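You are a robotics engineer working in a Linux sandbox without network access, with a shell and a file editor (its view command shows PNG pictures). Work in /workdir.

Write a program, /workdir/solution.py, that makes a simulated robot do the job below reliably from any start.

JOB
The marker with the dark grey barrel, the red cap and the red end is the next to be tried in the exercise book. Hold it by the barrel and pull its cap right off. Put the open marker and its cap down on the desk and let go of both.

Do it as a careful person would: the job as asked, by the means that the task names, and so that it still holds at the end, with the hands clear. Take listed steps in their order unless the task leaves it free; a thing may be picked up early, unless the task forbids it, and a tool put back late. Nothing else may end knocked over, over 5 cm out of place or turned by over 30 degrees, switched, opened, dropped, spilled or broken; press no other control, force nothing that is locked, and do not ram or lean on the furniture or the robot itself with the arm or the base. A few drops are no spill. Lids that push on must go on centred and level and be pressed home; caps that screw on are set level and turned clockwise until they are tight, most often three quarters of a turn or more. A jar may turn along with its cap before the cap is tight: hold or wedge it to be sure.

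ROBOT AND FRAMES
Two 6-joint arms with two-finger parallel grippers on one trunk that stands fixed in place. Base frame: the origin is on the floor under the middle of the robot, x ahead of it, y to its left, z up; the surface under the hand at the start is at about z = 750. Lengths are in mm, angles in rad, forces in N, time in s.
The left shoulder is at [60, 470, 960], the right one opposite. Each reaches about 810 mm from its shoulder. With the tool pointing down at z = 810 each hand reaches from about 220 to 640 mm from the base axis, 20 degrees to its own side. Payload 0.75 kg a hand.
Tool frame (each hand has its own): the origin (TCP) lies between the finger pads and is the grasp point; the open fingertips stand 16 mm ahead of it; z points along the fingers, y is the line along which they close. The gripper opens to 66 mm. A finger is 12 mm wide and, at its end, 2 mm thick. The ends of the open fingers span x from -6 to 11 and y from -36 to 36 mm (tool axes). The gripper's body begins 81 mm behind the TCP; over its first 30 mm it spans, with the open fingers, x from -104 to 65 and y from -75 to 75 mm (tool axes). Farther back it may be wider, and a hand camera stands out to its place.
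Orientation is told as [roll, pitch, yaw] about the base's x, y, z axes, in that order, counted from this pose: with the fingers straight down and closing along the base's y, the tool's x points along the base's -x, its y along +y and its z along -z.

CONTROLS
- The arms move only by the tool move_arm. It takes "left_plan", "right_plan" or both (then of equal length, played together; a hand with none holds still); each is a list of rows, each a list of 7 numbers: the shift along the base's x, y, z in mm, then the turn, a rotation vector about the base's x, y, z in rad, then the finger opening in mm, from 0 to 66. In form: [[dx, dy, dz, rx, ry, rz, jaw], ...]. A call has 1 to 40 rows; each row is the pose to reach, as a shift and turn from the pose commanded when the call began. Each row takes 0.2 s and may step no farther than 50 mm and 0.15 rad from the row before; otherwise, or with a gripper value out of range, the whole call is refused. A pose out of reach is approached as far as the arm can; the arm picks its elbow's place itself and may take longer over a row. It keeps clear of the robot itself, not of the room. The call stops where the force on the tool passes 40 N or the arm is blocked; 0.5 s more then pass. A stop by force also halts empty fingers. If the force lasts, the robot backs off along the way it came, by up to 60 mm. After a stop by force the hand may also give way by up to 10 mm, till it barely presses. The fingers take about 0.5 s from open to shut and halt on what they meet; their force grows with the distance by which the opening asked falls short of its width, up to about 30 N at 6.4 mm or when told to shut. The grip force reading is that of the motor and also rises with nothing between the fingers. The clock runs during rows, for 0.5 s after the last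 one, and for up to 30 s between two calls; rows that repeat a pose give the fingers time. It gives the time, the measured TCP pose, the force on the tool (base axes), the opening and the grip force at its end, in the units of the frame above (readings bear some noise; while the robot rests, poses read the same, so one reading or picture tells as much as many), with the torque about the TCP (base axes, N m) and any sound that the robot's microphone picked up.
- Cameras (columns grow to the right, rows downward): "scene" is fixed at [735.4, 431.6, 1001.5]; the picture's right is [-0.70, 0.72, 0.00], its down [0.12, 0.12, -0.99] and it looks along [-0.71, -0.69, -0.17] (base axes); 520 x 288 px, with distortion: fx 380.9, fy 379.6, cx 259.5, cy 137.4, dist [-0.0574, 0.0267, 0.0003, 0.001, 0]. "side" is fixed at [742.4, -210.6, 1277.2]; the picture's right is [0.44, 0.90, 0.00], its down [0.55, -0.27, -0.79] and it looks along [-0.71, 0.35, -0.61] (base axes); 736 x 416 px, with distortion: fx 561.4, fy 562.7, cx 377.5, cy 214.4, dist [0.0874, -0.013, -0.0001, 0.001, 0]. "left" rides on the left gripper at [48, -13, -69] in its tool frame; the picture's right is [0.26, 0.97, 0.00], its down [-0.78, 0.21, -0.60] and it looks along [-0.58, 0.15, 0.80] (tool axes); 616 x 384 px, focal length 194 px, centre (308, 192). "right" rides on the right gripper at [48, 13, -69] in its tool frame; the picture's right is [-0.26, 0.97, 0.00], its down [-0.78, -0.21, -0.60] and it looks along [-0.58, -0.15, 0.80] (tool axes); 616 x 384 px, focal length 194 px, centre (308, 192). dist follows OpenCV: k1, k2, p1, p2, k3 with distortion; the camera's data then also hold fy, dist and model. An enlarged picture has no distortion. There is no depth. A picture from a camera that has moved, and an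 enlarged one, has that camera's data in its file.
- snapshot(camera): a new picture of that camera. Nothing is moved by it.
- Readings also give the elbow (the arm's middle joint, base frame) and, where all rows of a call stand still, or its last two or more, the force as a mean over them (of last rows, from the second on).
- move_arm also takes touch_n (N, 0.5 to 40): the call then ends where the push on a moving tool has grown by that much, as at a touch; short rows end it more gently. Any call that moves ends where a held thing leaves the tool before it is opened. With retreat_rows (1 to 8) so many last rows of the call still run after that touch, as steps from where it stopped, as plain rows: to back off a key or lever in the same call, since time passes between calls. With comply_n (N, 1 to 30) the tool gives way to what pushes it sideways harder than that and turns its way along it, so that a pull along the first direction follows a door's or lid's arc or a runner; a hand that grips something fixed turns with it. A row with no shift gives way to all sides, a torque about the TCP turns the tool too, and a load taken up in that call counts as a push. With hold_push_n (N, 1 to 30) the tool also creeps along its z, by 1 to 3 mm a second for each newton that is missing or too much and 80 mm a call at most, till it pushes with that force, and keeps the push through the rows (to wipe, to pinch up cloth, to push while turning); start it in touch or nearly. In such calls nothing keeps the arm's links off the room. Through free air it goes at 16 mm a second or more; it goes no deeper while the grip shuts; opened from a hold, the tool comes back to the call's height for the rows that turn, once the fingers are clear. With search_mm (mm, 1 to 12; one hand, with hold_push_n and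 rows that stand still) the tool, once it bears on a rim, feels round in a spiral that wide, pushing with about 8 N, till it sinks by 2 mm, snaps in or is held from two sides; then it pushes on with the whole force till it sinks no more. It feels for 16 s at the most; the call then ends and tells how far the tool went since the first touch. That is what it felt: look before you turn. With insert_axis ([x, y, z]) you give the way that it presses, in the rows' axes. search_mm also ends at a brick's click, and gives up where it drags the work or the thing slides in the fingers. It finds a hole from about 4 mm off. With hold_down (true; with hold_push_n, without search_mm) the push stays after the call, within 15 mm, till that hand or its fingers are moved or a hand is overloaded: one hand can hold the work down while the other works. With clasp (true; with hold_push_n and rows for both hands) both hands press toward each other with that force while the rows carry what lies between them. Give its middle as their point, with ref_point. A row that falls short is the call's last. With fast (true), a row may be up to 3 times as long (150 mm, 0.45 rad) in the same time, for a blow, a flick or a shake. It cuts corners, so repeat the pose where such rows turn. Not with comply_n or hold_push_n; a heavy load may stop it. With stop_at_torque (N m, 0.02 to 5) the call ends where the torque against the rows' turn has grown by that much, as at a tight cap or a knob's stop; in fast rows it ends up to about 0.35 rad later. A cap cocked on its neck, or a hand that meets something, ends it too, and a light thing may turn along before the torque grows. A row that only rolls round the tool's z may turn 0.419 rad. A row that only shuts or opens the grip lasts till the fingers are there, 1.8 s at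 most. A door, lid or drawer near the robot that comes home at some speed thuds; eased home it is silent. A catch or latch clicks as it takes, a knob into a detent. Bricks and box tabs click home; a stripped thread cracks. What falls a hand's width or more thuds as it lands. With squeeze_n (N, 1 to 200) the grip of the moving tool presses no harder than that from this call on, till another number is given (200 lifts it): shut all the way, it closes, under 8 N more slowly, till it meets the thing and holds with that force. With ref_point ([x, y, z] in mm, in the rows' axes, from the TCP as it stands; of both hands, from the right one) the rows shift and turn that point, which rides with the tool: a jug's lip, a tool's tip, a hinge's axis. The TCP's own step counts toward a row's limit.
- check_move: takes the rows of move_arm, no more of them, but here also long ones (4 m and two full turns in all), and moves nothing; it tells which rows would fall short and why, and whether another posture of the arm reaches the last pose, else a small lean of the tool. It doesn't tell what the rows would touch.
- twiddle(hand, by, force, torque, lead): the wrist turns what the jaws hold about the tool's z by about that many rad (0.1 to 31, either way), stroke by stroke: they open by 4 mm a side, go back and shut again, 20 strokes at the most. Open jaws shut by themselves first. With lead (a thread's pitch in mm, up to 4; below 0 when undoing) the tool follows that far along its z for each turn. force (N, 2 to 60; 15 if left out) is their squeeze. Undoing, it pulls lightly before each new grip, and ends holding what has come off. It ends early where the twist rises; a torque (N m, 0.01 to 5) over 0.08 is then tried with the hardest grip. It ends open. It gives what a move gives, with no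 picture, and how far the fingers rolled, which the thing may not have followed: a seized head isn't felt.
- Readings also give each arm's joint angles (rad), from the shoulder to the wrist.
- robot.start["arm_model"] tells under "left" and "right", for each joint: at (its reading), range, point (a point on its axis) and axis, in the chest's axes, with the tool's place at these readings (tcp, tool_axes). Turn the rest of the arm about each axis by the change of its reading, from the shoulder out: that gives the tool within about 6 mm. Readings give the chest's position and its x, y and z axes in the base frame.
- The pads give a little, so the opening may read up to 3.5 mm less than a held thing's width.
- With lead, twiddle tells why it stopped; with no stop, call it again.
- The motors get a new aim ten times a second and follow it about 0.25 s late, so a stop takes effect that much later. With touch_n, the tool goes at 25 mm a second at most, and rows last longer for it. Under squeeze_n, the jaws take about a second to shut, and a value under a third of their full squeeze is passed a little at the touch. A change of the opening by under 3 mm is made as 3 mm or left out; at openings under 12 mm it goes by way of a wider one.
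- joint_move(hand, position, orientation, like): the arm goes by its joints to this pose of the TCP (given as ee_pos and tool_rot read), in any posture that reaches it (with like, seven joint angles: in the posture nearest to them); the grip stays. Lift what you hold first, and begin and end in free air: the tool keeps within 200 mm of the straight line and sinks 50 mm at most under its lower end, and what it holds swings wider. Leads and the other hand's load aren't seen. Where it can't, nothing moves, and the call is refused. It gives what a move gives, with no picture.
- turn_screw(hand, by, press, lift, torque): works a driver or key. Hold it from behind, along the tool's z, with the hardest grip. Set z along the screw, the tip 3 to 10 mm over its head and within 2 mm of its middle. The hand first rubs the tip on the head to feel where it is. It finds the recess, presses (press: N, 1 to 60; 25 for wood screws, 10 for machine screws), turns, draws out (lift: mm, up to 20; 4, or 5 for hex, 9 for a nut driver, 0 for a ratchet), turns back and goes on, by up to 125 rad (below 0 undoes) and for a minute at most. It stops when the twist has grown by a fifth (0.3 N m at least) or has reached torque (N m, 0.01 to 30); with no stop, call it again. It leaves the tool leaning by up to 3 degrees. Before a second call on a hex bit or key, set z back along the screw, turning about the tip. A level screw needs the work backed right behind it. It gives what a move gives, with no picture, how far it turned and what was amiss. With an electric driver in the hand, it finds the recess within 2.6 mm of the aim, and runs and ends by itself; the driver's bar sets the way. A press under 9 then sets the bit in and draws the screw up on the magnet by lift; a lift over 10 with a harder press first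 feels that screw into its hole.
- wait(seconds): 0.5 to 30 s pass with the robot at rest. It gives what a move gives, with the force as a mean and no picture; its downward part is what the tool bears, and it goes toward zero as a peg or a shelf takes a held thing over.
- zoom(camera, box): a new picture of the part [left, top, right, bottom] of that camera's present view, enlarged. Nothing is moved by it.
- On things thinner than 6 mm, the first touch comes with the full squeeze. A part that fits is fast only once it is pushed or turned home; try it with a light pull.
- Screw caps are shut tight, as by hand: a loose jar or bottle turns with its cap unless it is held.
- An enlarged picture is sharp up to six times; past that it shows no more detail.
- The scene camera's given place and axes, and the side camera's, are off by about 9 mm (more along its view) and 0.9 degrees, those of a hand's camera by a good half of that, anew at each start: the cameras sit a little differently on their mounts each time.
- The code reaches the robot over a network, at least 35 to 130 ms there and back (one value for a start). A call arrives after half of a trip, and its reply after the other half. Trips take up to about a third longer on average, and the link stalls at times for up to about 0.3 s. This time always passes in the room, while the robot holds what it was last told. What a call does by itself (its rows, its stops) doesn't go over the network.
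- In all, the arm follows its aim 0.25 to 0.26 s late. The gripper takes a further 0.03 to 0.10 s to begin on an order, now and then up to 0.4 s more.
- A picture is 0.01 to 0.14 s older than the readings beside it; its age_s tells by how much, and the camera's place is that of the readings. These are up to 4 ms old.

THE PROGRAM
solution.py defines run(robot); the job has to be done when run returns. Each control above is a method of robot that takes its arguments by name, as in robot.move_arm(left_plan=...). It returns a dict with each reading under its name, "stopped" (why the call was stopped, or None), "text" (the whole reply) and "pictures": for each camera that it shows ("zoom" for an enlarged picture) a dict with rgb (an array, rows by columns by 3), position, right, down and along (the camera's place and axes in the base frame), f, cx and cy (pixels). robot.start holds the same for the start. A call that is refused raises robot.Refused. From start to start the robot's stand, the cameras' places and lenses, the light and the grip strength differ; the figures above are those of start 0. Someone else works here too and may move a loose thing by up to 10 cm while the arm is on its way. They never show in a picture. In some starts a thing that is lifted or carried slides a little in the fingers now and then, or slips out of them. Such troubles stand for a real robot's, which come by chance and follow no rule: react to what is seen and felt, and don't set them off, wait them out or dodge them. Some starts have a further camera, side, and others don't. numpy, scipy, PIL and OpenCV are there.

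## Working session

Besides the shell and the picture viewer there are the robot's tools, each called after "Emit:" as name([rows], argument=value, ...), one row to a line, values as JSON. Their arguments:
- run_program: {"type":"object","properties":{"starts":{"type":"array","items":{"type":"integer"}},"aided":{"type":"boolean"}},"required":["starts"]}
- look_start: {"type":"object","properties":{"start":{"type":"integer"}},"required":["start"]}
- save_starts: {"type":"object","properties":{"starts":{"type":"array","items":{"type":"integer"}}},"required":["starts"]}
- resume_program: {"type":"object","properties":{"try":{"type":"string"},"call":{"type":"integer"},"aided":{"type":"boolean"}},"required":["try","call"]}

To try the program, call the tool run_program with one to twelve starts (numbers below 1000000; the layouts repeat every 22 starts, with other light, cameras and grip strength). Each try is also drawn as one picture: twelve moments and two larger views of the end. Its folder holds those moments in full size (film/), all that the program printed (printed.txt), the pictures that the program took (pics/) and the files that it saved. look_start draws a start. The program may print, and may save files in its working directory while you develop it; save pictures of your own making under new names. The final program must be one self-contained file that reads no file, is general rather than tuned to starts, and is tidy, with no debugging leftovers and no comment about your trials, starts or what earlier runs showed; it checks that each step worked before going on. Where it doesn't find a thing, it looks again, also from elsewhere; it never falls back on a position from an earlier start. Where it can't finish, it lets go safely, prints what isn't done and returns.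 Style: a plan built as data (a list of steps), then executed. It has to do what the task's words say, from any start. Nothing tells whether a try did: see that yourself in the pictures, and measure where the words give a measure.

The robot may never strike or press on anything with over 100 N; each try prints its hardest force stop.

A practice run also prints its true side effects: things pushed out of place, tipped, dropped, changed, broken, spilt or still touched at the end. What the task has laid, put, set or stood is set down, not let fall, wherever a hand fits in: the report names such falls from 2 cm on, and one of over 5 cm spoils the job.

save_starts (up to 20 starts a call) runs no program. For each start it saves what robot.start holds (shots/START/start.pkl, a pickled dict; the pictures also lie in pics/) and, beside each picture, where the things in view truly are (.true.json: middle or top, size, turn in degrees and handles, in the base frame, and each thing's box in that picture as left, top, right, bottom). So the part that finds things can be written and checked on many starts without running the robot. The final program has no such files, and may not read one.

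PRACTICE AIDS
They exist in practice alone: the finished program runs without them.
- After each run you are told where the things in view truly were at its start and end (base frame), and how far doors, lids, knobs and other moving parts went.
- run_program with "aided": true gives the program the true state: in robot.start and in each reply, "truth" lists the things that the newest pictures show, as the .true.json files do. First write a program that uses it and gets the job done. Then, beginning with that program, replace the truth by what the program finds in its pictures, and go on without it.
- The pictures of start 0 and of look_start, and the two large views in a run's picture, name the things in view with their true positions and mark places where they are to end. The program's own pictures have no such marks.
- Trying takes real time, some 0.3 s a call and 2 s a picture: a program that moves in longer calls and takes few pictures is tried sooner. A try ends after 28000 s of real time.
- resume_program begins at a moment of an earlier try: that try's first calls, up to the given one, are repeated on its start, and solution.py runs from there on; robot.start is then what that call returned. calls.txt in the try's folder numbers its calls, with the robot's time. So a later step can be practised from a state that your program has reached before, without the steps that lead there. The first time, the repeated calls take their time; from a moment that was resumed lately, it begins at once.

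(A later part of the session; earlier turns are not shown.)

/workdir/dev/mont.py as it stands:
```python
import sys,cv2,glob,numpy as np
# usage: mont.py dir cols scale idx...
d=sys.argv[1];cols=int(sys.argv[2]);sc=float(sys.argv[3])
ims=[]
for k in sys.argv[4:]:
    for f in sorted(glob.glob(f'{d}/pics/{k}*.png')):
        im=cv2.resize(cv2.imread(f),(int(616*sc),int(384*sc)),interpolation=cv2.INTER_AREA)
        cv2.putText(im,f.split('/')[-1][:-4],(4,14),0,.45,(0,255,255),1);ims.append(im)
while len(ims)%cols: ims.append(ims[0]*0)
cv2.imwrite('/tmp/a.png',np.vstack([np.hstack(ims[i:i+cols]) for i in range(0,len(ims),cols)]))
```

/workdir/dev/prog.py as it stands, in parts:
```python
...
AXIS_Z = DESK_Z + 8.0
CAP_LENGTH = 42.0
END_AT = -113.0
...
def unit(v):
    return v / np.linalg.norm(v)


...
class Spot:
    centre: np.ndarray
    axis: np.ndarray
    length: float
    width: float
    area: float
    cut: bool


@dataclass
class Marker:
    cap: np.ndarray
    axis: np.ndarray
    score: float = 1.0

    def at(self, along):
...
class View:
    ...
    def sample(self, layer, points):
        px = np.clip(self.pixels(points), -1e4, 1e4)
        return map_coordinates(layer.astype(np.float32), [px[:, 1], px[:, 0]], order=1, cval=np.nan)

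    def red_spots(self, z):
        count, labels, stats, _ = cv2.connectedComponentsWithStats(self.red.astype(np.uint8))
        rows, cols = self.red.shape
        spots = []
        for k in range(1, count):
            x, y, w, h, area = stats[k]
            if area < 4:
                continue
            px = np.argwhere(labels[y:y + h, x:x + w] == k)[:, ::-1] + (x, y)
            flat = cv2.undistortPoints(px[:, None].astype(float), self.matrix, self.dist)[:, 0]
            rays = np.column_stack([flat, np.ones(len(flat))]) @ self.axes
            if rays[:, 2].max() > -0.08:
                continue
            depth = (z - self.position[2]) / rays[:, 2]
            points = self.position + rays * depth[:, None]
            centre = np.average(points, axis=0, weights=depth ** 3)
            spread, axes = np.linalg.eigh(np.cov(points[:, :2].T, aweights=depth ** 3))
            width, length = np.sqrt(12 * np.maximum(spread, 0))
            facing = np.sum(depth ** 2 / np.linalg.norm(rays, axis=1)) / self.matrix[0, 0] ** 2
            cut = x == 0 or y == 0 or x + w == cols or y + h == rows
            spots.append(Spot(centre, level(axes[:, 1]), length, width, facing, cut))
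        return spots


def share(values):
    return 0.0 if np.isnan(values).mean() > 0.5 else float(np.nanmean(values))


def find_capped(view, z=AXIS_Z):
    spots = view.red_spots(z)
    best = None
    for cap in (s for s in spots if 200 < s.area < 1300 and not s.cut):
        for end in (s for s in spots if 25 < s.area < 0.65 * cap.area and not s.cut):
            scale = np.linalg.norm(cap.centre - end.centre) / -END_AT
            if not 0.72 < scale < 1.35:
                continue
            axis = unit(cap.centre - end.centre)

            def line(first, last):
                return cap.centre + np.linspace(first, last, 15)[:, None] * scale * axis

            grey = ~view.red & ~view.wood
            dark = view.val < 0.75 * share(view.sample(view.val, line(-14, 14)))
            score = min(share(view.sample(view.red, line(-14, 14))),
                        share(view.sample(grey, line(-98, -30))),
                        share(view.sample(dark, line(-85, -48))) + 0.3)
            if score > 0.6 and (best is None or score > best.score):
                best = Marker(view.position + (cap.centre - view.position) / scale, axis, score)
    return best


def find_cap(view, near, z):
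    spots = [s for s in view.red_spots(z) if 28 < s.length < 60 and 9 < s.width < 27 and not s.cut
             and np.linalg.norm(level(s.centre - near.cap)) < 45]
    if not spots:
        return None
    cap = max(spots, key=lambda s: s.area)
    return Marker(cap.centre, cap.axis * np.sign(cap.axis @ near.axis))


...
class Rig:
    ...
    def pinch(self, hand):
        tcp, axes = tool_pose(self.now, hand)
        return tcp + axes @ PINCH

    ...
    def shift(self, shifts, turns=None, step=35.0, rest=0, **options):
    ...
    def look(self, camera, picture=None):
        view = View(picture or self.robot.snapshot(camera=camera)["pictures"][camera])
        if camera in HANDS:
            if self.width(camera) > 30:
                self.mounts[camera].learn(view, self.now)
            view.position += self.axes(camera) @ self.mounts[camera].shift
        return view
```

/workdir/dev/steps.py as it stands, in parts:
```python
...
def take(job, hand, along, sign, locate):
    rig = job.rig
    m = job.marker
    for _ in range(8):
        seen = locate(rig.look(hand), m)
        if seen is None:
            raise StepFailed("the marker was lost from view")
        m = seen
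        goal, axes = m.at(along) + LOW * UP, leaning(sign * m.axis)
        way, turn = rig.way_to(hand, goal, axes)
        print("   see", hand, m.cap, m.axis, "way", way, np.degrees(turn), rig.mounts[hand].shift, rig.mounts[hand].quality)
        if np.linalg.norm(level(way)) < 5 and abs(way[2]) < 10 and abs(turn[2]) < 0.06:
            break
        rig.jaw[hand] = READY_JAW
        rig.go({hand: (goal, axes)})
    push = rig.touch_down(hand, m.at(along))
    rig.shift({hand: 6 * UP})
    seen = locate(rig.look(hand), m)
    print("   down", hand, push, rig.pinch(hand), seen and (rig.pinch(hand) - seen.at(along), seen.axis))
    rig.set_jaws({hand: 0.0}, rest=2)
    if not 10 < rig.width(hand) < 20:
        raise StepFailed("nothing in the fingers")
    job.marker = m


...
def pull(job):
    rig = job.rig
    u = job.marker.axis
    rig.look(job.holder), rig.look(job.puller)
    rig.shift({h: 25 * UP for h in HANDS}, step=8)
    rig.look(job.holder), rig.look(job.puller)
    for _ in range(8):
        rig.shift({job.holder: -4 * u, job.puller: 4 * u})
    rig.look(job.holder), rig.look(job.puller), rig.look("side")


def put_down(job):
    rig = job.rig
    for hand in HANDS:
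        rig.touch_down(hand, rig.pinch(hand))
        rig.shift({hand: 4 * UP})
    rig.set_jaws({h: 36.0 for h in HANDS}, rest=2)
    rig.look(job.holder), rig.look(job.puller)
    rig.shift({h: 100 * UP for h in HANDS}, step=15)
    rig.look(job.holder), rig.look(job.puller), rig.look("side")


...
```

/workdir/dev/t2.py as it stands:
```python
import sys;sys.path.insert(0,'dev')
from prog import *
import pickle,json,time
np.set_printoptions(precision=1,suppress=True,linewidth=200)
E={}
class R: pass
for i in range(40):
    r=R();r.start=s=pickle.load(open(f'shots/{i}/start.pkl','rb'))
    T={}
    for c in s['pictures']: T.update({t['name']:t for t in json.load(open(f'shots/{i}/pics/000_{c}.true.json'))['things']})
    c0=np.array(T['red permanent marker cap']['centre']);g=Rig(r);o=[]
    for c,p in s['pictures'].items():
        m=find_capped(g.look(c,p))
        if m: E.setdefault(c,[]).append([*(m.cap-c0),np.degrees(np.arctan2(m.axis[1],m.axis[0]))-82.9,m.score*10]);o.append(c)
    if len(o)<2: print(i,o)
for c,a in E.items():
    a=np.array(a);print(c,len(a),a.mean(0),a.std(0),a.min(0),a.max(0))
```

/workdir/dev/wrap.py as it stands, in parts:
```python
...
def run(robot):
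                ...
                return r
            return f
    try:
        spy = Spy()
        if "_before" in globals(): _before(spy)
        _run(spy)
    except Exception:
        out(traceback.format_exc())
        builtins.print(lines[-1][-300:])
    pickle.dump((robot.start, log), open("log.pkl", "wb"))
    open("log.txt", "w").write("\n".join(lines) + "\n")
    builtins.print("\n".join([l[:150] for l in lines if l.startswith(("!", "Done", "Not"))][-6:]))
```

Emit:
run_program(starts=[1], aided=true)

```text
start 1: the program ran to its end; ended at 5 s after 5 calls; force stops 0; side effects: none; picture: runs/005_start1/film.png
truly, at the start (base frame, mm): red permanent marker middle [338.0, -17.0, 758.0], turned -90.0 degrees; red permanent marker cap middle [345.0, 38.0, 759.0], turned -89.0 degrees; scale tare key middle [473.0, 285.0, 766.0], slid to -0.0 (shut 0.0, open 2.0); exercise book's left page middle [539.0, 49.0, 754.0], its own corners [[427.0, 104.0, 753.0], [444.0, -33.0, 752.0], [652.0, -6.0, 752.0], [635.0, 130.0, 756.0]], 100% lying open; exercise book cover middle [540.0, 47.0, 752.0], turned to 0.0 degrees (shut 180.0, open 0.0); exercise book's right page middle [557.0, -90.0, 754.0], its own corners [[444.0, -35.0, 752.0], [461.0, -171.0, 754.0], [670.0, -145.0, 753.0], [652.0, -8.0, 752.0]], 100% lying open; exercise book middle [557.0, -91.0, 752.0], turned -83.0 degrees; desk scale middle [556.0, 330.0, 759.0], turned -98.0 degrees; scale power key middle [488.0, 396.0, 766.0], slid to -0.0 (shut 0.0, open 2.0); game controller middle [662.0, -287.0, 768.0], turned -90.0 degrees; charging pad middle [450.0, -535.0, 754.0], turned -90.0 degrees
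truly, at the end (base frame, mm): red permanent marker middle [338.0, -17.0, 758.0], turned -90.0 degrees; red permanent marker cap middle [345.0, 38.0, 759.0], turned -89.0 degrees; exercise book's left page middle [539.0, 49.0, 754.0], its own corners [[427.0, 104.0, 753.0], [444.0, -33.0, 752.0], [652.0, -6.0, 752.0], [635.0, 130.0, 756.0]], 100% lying open; scale tare key middle [473.0, 285.0, 766.0], slid to -0.0 (shut 0.0, open 2.0); exercise book cover middle [540.0, 47.0, 752.0], turned to 0.0 degrees (shut 180.0, open 0.0); exercise book middle [557.0, -91.0, 752.0], turned -83.0 degrees; exercise book's right page middle [557.0, -90.0, 754.0], its own corners [[444.0, -35.0, 752.0], [461.0, -171.0, 754.0], [670.0, -145.0, 753.0], [652.0, -8.0, 752.0]], 100% lying open; desk scale middle [556.0, 330.0, 759.0], turned -98.0 degrees; scale power key middle [488.0, 396.0, 766.0], slid to -0.0 (shut 0.0, open 2.0); game controller middle [662.0, -287.0, 768.0], turned -90.0 degrees
truly, parts that move: scale tare key slides from 0 (shut) to 2 (open) mm: -0 at the start, -0 to -0 on the way, -0 at the end; exercise book cover turns from 180 (shut) to 0 (open) degrees: 0 at the start, 0 to 0 on the way, 0 at the end; scale power key slides from 0 (shut) to 2 (open) mm: -0 at the start, -0 to -0 on the way, -0 at the end
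, m.cap[2]) or find_cap(v, m, m.cap[2]))
    ~~~~^^^^^^^^^^^^^^^^^^^^^^^^^^^^^^^^^^^^^^^^^^^^^^^^^^^^^^^^^^^^^^^^^^^^^^^^^^^^^^^^^^^^^^^^^^^^^^^^^^^^^^^
  File "solution.py", line 295, in take
    raise StepFailed("the marker was lost from view")
<run_path>.StepFailed: the marker was lost from view
```

```bash
cd /workdir; head -8 runs/005_start1/log.txt | cut -c1-220; python3 dev/mont.py runs/005_start1 2 0.8 004 005
```

```text
## find_marker
## hover
1 t3.6 |l d[  30.4   -8.1 -131.3] p[361.  119.1 880.6] F[ 1 -3  7] w66.1/0 |r d[ -27.3  148.1 -149.6] p[345.5 -45.6 879.1] F[2 2 7] w66.1/0
2 snapshot {'camera': 'left'} [([338.0, -17.0, 758.0], 90), ([345.0, 38.0, 759.0], 90)]
## grip_barrel
3 snapshot {'camera': 'right'} [([338.0, -17.0, 758.0], 90), ([345.0, 38.0, 759.0], 90)]
   see right [344.2  35.8 765.1] [0.1 1.  0. ] way [-12.3   2.2 -80.3] [ 1.3  0.4 -2. ] [ 1.  -4.5 -6. ] 0.7798724323511124
4 t5.0 |r d[-12.3   2.2 -80.3] p[332.3 -41.5 799.7] F[2 1 6] w38.1/0
```

View /tmp/a.png

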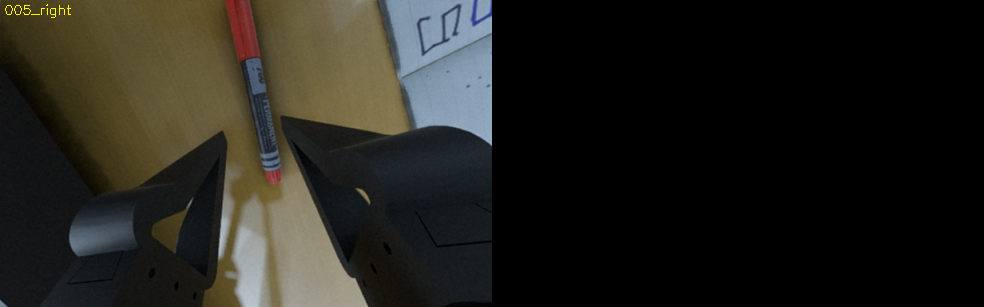

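```bash
cd /workdir; python3 - <<'EOF'
s=open('dev/prog.py').read()
s=s.replace('''    area: float
    cut: bool
''','''    area: float
    cut: bool
    points: np.ndarray

    def mouth(self, axis):
        along = self.points @ axis
        first = np.percentile(along, 1)
        near = self.points[along < first + 18].mean(0)
        return near + (first - near @ axis) * axis
''').replace("facing, cut))","facing, cut, points))")
a=s.index("def find_capped");b=s.index("def find_cap(")
s=s[:a]+'''def find_capped(view, z=AXIS_Z):
    spots = view.red_spots(z)
    grey = ~view.red & ~view.wood
    best = None
    for cap in (s for s in spots if 130 < s.area < 1300):
        for end in (s for s in spots if 25 < s.area < min(300, 0.9 * cap.area) and not s.cut):
            axis = unit(cap.centre - end.centre)
            mark, mark_at = (cap.mouth(axis), -CAP_LENGTH / 2) if cap.cut else (cap.centre, 0.0)
            scale = np.linalg.norm(mark - end.centre) / (mark_at - END_AT)
            if not 0.72 < scale < 1.35:
                continue
            axis = unit(mark - end.centre)
            centre = mark - mark_at * scale * axis

            def line(first, last):
                return centre + np.linspace(first, last, 15)[:, None] * scale * axis

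            cap_line = line(-14, 0 if cap.cut else 14)
            dark = view.val < 0.75 * share(view.sample(view.val, cap_line))
            score = min(share(view.sample(view.red, cap_line)),
                        share(view.sample(grey, line(-98, -30))),
                        share(view.sample(dark, line(-85, -48))) + 0.3)
            if score > 0.6 and (best is None or score > best.score):
                best = Marker(view.position + (centre - view.position) / scale, axis, score)
    return best


'''+s[b:]
open('dev/prog.py','w').write(s)
EOF
cat dev/prog.py dev/steps.py dev/wrap.py > solution.py; python3 dev/t2.py
```

```text
scene 36 [-0.5 -2.3  1.8  0.7 10. ] [17.3 10.5 10.   1.7  0.2] [-26.8 -27.6 -20.2  -3.3   8.7] [37.6 19.2 21.9  4.2 10. ]
right 27 [ 0.4 -2.5  0.1  0.3 10. ] [15.1  7.9  9.   3.   0. ] [-25.7 -22.9 -20.1  -5.   10. ] [32.5 11.4 12.4  5.5 10. ]
left 24 [ 74.7 -18.8   0.1  -6.6   9.9] [233.2  64.4  18.7  22.8   0.5] [ -14.8 -280.1  -44.5  -83.6    7.6] [952.7  17.   65.6   4.5  10. ]
side 39 [-2.4  0.1  0.3  0.1 10. ] [7.  6.3 7.2 0.5 0. ] [-17.7 -19.8 -13.1  -0.9  10. ] [15.2  9.7 20.   1.4 10. ]
```

Emit:
run_program(starts=[1], aided=true)

```text
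start 1: the program ran to its end; ended at 54 s after 77 calls; force stops 0; side effects: none; picture: runs/006_start1/film.png
truly, at the start (base frame, mm): red permanent marker middle [338.0, -17.0, 758.0], turned -90.0 degrees; red permanent marker cap middle [345.0, 38.0, 759.0], turned -89.0 degrees; scale tare key middle [473.0, 285.0, 766.0], slid to -0.0 (shut 0.0, open 2.0); exercise book's left page middle [539.0, 49.0, 754.0], its own corners [[427.0, 104.0, 753.0], [444.0, -33.0, 752.0], [652.0, -6.0, 752.0], [635.0, 130.0, 756.0]], 100% lying open; exercise book cover middle [540.0, 47.0, 752.0], turned to 0.0 degrees (shut 180.0, open 0.0); exercise book's right page middle [557.0, -90.0, 754.0], its own corners [[444.0, -35.0, 752.0], [461.0, -171.0, 754.0], [670.0, -145.0, 753.0], [652.0, -8.0, 752.0]], 100% lying open; exercise book middle [557.0, -91.0, 752.0], turned -83.0 degrees; desk scale middle [556.0, 330.0, 759.0], turned -98.0 degrees; scale power key middle [488.0, 396.0, 766.0], slid to -0.0 (shut 0.0, open 2.0); game controller middle [662.0, -287.0, 768.0], turned -90.0 degrees; charging pad middle [450.0, -535.0, 754.0], turned -90.0 degrees
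truly, at the end (base frame, mm): red permanent marker middle [332.0, -50.0, 757.0], turned 83.0 degrees; red permanent marker cap middle [345.0, 70.0, 758.0], turned -87.0 degrees; exercise book's left page middle [539.0, 49.0, 754.0], its own corners [[427.0, 104.0, 753.0], [444.0, -33.0, 752.0], [652.0, -6.0, 752.0], [635.0, 130.0, 756.0]], 100% lying open; exercise book cover middle [540.0, 47.0, 752.0], turned to 0.0 degrees (shut 180.0, open 0.0); exercise book's right page middle [557.0, -90.0, 754.0], its own corners [[444.0, -35.0, 752.0], [461.0, -171.0, 754.0], [670.0, -145.0, 753.0], [652.0, -8.0, 752.0]], 100% lying open; exercise book middle [557.0, -91.0, 752.0], turned -83.0 degrees; scale tare key middle [473.0, 285.0, 766.0], slid to -0.0 (shut 0.0, open 2.0); desk scale middle [556.0, 330.0, 759.0], turned -98.0 degrees; scale power key middle [488.0, 396.0, 766.0], slid to -0.0 (shut 0.0, open 2.0); game controller middle [662.0, -287.0, 768.0], turned -90.0 degrees
truly, parts that move: scale tare key slides from 0 (shut) to 2 (open) mm: -0 at the start, -0 to -0 on the way, -0 at the end; exercise book cover turns from 180 (shut) to 0 (open) degrees: 0 at the start, 0 to 0 on the way, 0 at the end; scale power key slides from 0 (shut) to 2 (open) mm: -0 at the start, -0 to -0 on the way, -0 at the end
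```

```bash
cd /workdir; sed -n 9,200p runs/006_start1/log.txt | cut -c1-170 | sed 's/  */ /g'; python3 dev/mont.py runs/006_start1 3 0.72 03 04 05 06 07 08
```

```text
5 snapshot {'camera': 'right'} [([338.0, -17.0, 758.0], 90), ([345.0, 38.0, 759.0], 90)]
 see right [350.7 32. 763.6] [ 0.2 1. -0. ] way [ 5.5 -4.9 -1.4] [ 0.2 -0.2 -0.8] [ 1.5 -5. -6.5] 0.738159790635109
6 t5.9 |r d[ 5.5 -4.9 -1.4] p[335.5 -46.4 794. ] F[2 4 4] w38.1/0
7 t6.7 |r d[ 3. -0.6 3.4] p[338.5 -49.4 793.8] F[-2 0 1] w38.1/0
8 t7.5 |r d[-0. 2.4 3.6] p[337.9 -50. 793.2] F[-1 -2 1] w38.1/0
9 snapshot {'camera': 'right'} [([338.0, -17.0, 758.0], 90), ([345.0, 38.0, 759.0], 90)]
 see right [351.9 31.7 766.2] [0.2 1. 0. ] way [1.5 2.7 6.8] [ 0.5 -0.3 -0.1] [ 1.5 -5. -7. ] 0.7464716397225857
10 t8.4 |r d[ 1.1 2. -4. ] p[338.7 -48.4 794.7] F[ -8 -10 6] w38.1/0
11 t9.2 |r d[ 0.6 0.8 -4. ] p[339.9 -46.2 791.3] F[ -9 -11 5] w38.1/0
12 t10.0 |r d[-0.3 -0.7 -4. ] p[341. -45.9 790.2] F[-1 -3 5] w38.1/0
13 t10.7 |r d[-1. -0.9 -4. ] p[340.8 -46.5 786.1] F[ 0 -2 5] w38.1/0
14 t11.6 |r d[-0.9 -0.5 -4. ] p[339.4 -46.6 782. ] F[-4 -4 4] w38.1/0
15 t12.3 |r d[ 0.1 -0.4 -4. ] p[337.8 -48.2 776.7] F[-4 -4 6] w38.1/0
16 t13.1 |r d[ 1.2 0.7 -4. ] p[337.7 -47.2 772.5] F[-5 -5 6] w38.1/0
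17 t13.8 |r d[ 1.3 -0. -4. ] p[338. -47.1 772. ] F[ -9 -12 12] w38.4/1
18 t14.6 |r d[0. 0. 6.] p[338.5 -47.4 772. ] F[ -9 -10 3] w38.1/1
19 snapshot {'camera': 'right'} [([338.0, -17.0, 758.0], 90), ([345.0, 38.0, 759.0], 90)]
 down right 11.6 [339. -43.6 762.2] (array([-2.1, 0.7, -4.4]), array([0.2, 1. , 0. ]))
20 t16.6 |r d[0. 0. 0.] p[339.5 -47.7 772. ] F[-7 -8 3] w13.4/24
## grip_cap
21 snapshot {'camera': 'left'} [([337.0, -17.0, 758.0], 90), ([344.0, 38.0, 759.0], 90)]
 see left [343.5 41.4 758. ] [0.1 1. 0. ] way [-16. -75.3 -85.4] [-1.4 0.7 -0.1] [-9. 5. 6.5] 0.8592538585265478
22 t18.1 |l d[-16. -75.3 -85.4] p[341. 48.9 790.8] F[-8 10 5] w38.1/0
23 t18.8 |l d[ 3. -3.6 0.9] p[344.7 43.5 791.1] F[-10 13 3] w38.1/0
24 snapshot {'camera': 'left'} [([337.0, -17.0, 758.0], 90), ([344.0, 39.0, 759.0], 90)]
 see left [343.6 41. 758. ] [0.1 1. 0. ] way [-0.7 1.4 0.6] [0.2 0.1 0.1] [-9.3 5. 7. ] 0.7836517132818699
25 t19.7 |l d[-0.5 1. -4. ] p[344.5 43.2 789. ] F[-3 3 5] w38.1/0
26 t20.5 |l d[-0.4 1.2 -4. ] p[345.5 42.3 787.2] F[ 2 -2 5] w38.1/0
27 t21.2 |l d[-1.1 1.9 -4. ] p[344.9 44.5 783.2] F[ 2 -4 6] w38.1/0
28 t22.0 |l d[-0.7 0.3 -4. ] p[345.8 44.8 780. ] F[ 3 -1 4] w38.1/0
29 t22.8 |l d[-1.3 0.1 -4. ] p[344.9 45.4 775.9] F[ 4 -3 6] w38.1/0
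30 t23.5 |l d[-0.7 -0.3 -4. ] p[342.2 46. 769.9] F[-6 5 5] w38.1/0
31 t24.3 |l d[ 1.2 -0.7 -4. ] p[342.4 45.8 766.3] F[-5 6 8] w38.1/0
32 t25.0 |l d[ 1.1 -0.6 -4. ] p[342.8 45.6 766.3] F[-10 15 15] w38.6/2
33 t25.8 |l d[0. 0. 6.] p[342.7 45.6 766.2] F[-10 11 6] w38.6/2
34 snapshot {'camera': 'left'} [([337.0, -16.0, 758.0], 90), ([344.0, 39.0, 759.0], 90)]
 down left 14.6 [342.2 41.6 756.5] (array([-2.3, 1. , -1.5]), array([0.1, 1. , 0. ]))
35 t27.3 |l d[0. 0. 0.] p[343.7 45.8 766.2] F[-4 5 6] w14.6/24
## pull
36 snapshot {'camera': 'right'} [([337.0, -16.0, 758.0], 90), ([343.0, 39.0, 759.0], 90)]
37 snapshot {'camera': 'left'} [([337.0, -16.0, 758.0], 90), ([343.0, 39.0, 759.0], 90)]
38 t28.8 |l d[ 0. 0. 25.] p[339.2 45. 775.6] F[ 2 -4 -9] w14.6/24 |r d[ 0. 0. 25.] p[335.1 -47.7 781.8] F[ -1 6 -10] w13.4/24
39 snapshot {'camera': 'right'} [([332.0, -17.0, 767.0], 90), ([338.0, 38.0, 768.0], 90)]
40 snapshot {'camera': 'left'} [([332.0, -17.0, 767.0], 90), ([338.0, 38.0, 768.0], 90)]
41 t29.7 |l d[0.4 4. 0. ] p[339.6 45. 779.4] F[ 10 -20 -8] w14.6/24 |r d[-0.4 -4. -0. ] p[335.3 -47.7 785.7] F[10 20 -7] w13.4/24
42 t30.4 |l d[0.4 4. 0. ] p[338.7 44.7 783.2] F[ 12 -25 -5] w14.6/24 |r d[-0.4 -4. -0. ] p[334.1 -48.1 789.3] F[10 24 -7] w13.4/24
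43 t31.2 |l d[0.4 4. 0. ] p[337.6 44.7 785.6] F[ 11 -29 -6] w14.6/24 |r d[-0.4 -4. -0. ] p[333.5 -48.4 791.4] F[11 28 -7] w13.4/25
44 t31.9 |l d[0.4 4. 0. ] p[343.6 60.9 779. ] F[ 9 -10 -6] w14.6/24 |r d[-0.4 -4. -0. ] p[337.3 -63.9 784.9] F[ 8 10 -8] w13.4/24 SOUND ['heard: pop']
45 t32.7 |l d[0.4 4. 0. ] p[342.4 66.8 775.3] F[ 10 -12 -8] w14.6/23 |r d[-0.4 -4. -0. ] p[336.3 -69.7 782.1] F[10 12 -9] w13.4/24
46 t33.5 |l d[0.4 4. 0. ] p[342.8 71.1 774.3] F[ 12 -13 -8] w14.6/24 |r d[-0.4 -4. -0. ] p[334.7 -74.3 782.3] F[11 13 -8] w13.4/24
47 t34.2 |l d[0.4 4. 0. ] p[343.3 74.6 774.8] F[ 11 -13 -8] w14.6/24 |r d[-0.4 -4. -0. ] p[334.1 -78.1 782.3] F[ 9 13 -8] w13.4/24
48 t35.0 |l d[0.4 4. 0. ] p[343.1 78.4 775.1] F[ 12 -13 -8] w14.6/24 |r d[-0.4 -4. -0. ] p[334.1 -81.3 782.7] F[10 13 -8] w13.4/24
49 snapshot {'camera': 'right'} [([331.0, -51.0, 768.0], 92), ([342.0, 72.0, 767.0], 89)]
50 snapshot {'camera': 'left'} [([332.0, -51.0, 768.0], 92), ([342.0, 72.0, 767.0], 89)]
51 snapshot {'camera': 'side'} [([332.0, -51.0, 768.0], 92), ([342.0, 72.0, 767.0], 89)]
## put_down
52 t35.9 |l d[ 0. 0. -4.] p[343.8 78.2 775. ] F[ 6 -7 -5] w14.6/24
53 t36.7 |l d[-0.5 0.1 -4. ] p[345.2 77. 775.2] F[ 8 -8 -2] w14.6/24
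54 t37.5 |l d[-1.5 1. -4. ] p[344.9 77.2 774.8] F[-1 0 0] w14.6/24
55 t38.2 |l d[-1.3 0.8 -4. ] p[344.4 77.7 774. ] F[ 2 -3 2] w14.6/24
56 t39.0 |l d[-0.9 0.5 -4. ] p[342. 79.2 771.8] F[-8 8 4] w14.6/24
57 t39.7 |l d[ 0.8 -0.6 -4. ] p[341.5 79.9 767.5] F[-10 10 5] w14.6/24
58 t40.5 |l d[ 1.1 -1. -4. ] p[343.2 78.5 766.7] F[-8 12 8] w14.6/24
59 t41.3 |l d[-0.1 -0.1 -4. ] p[344.9 77. 766. ] F[-9 12 13] w14.6/24
60 t42.0 |l d[0. 0. 4.] p[345.1 76.8 766. ] F[-7 9 8] w14.6/24
61 t42.8 |r d[ 0. 0. -4.] p[335.5 -81.1 784.8] F[ 6 7 -4] w13.4/24
62 t43.5 |r d[-0.8 -1. -4. ] p[336. -80.6 784.4] F[ 6 8 -1] w13.4/24
63 t44.3 |r d[-1.2 -1.4 -4. ] p[336.1 -81.3 783.9] F[4 2 0] w13.4/24
64 t45.1 |r d[-1.3 -0.9 -4. ] p[335.4 -80.5 784.1] F[0 0 4] w13.4/25
65 t45.8 |r d[-0.8 -1.5 -4. ] p[334.6 -81.2 782.4] F[0 1 5] w13.4/24
66 t46.6 |r d[-0.2 -1. -4. ] p[334. -83.5 777.4] F[1 0 5] w13.4/24
67 t47.4 |r d[ 0.2 0.6 -4. ] p[333.1 -84.7 773.5] F[-6 -8 8] w13.4/24
68 t48.1 |r d[ 0.8 1.5 -4. ] p[333.9 -83.6 771.4] F[ -8 -11 10] w13.4/25
69 t48.9 |r d[ 0.3 0.7 -4. ] p[334.5 -81.1 771.4] F[ -8 -11 14] w13.4/24
70 t49.6 |r d[0. 0. 4.] p[334.6 -81. 771.4] F[-7 -9 8] w13.4/24
71 t51.0 |l d[0. 0. 0.] p[346.3 76.5 765.9] F[0 1 8] w36.4/0 |r d[0. 0. 0.] p[337.3 -81.8 771.3] F[ 2 -3 9] w35.3/0
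72 snapshot {'camera': 'right'} [([332.0, -50.0, 757.0], 90), ([345.0, 70.0, 758.0], 90)]
73 snapshot {'camera': 'left'} [([332.0, -50.0, 757.0], 90), ([345.0, 70.0, 758.0], 90)]
74 t53.2 |l d[ 0. 0. 100.] p[341.7 81.6 843. ] F[ -1 0 -10] w36.4/0 |r d[ 0. 0. 100.] p[332.7 -85.9 847.9] F[ 1 0 -10] w35.6/0
75 snapshot {'camera': 'right'} [([332.0, -50.0, 757.0], 90), ([345.0, 70.0, 758.0], 90)]
76 snapshot {'camera': 'left'} [([332.0, -50.0, 757.0], 90), ([345.0, 70.0, 758.0], 90)]
77 snapshot {'camera': 'side'} [([332.0, -50.0, 757.0], 90), ([345.0, 70.0, 758.0], 90)]
```

View /tmp/a.png

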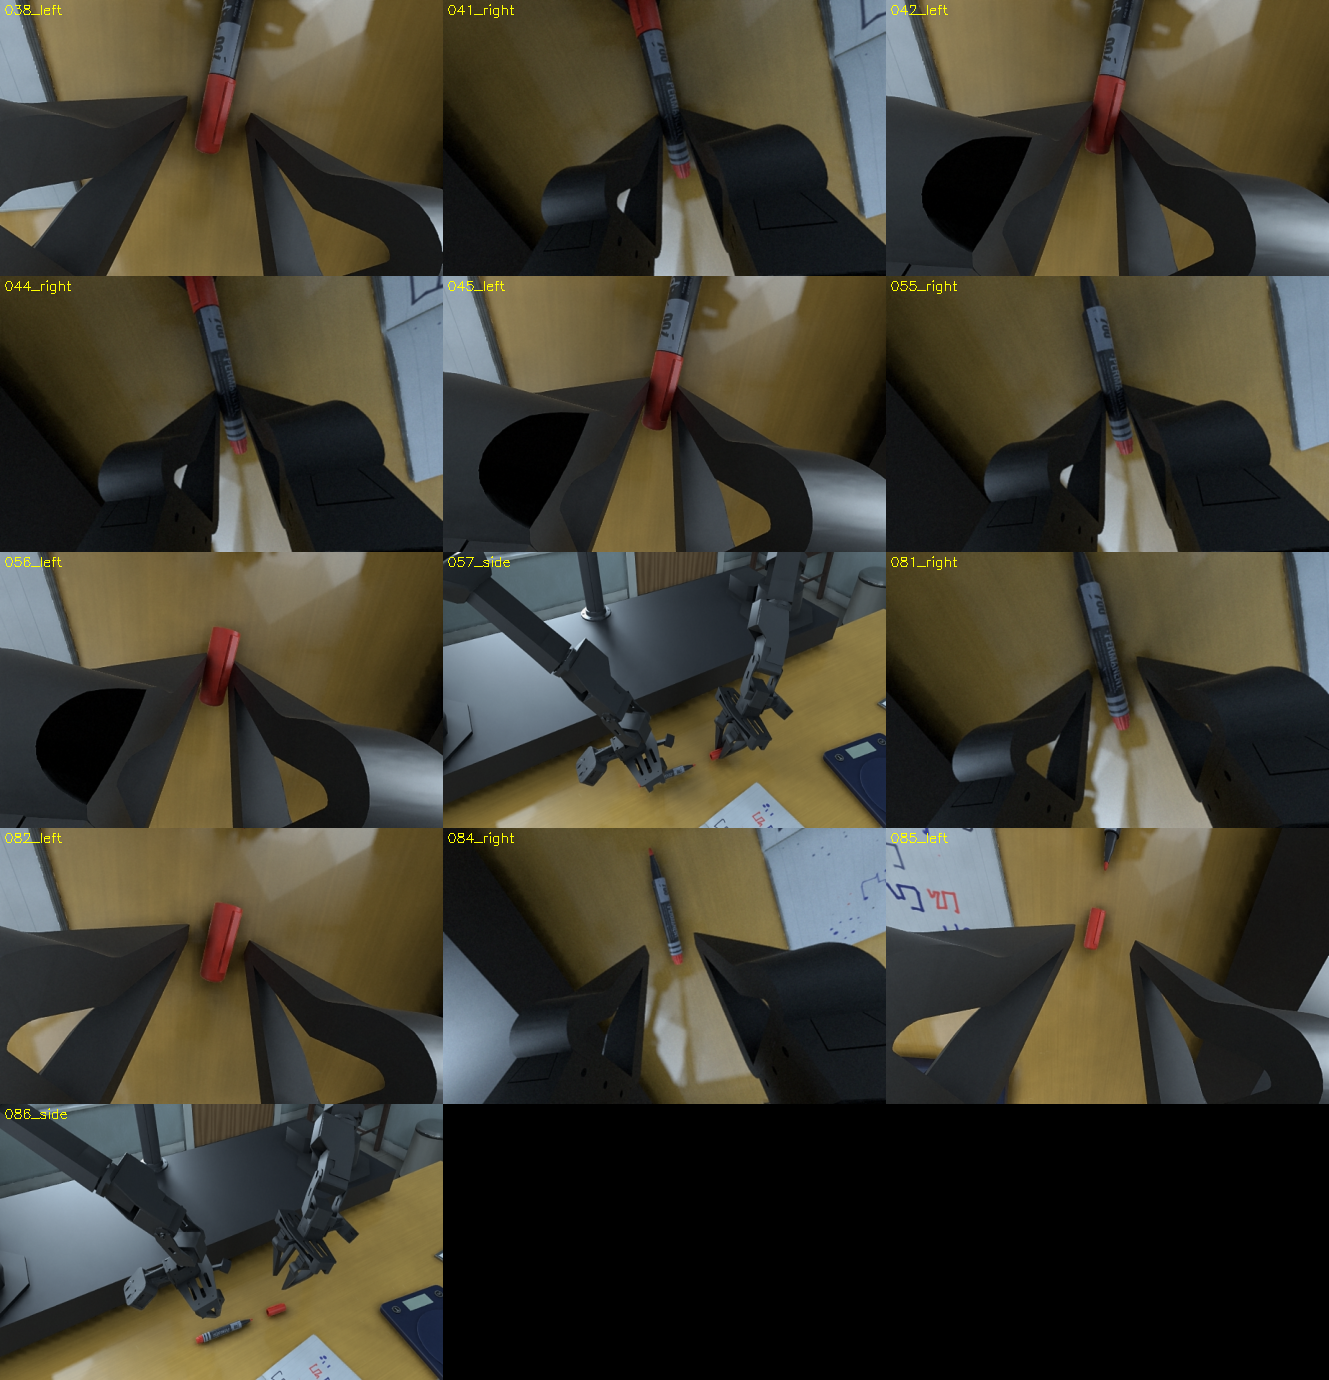

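```bash
cd /workdir; python3 - <<'EOF'
s=open('dev/steps.py').read()
s=s.replace('''    for _ in range(8):
        rig.shift({job.holder: -4 * u, job.puller: 4 * u})
    rig.look(job.holder), rig.look(job.puller), rig.look("side")''','''    gap = (rig.pinch(job.puller) - rig.pinch(job.holder)) @ u
    for _ in range(18):
        rig.shift({job.holder: -3 * u, job.puller: 3 * u})
        if (rig.pinch(job.puller) - rig.pinch(job.holder)) @ u > gap + 58:
            break
    rig.look(job.holder), rig.look(job.puller)''').replace(', rig.look("side")','').replace('''    rig.look(job.holder), rig.look(job.puller)
    rig.shift({h: 25''','''    rig.shift({h: 25''').replace('''    rig.look(job.holder), rig.look(job.puller)
    rig.shift({h: 100''','''    rig.shift({h: 100''')
open('dev/steps.py','w').write(s)
s=open('dev/wrap.py').read()
s=s.replace("lines[-1][-300:]","lines[-1][-80:]")
open('dev/wrap.py','w').write(s)
EOF
cat dev/prog.py dev/steps.py dev/wrap.py > solution.py
```

```text
(no output)
```

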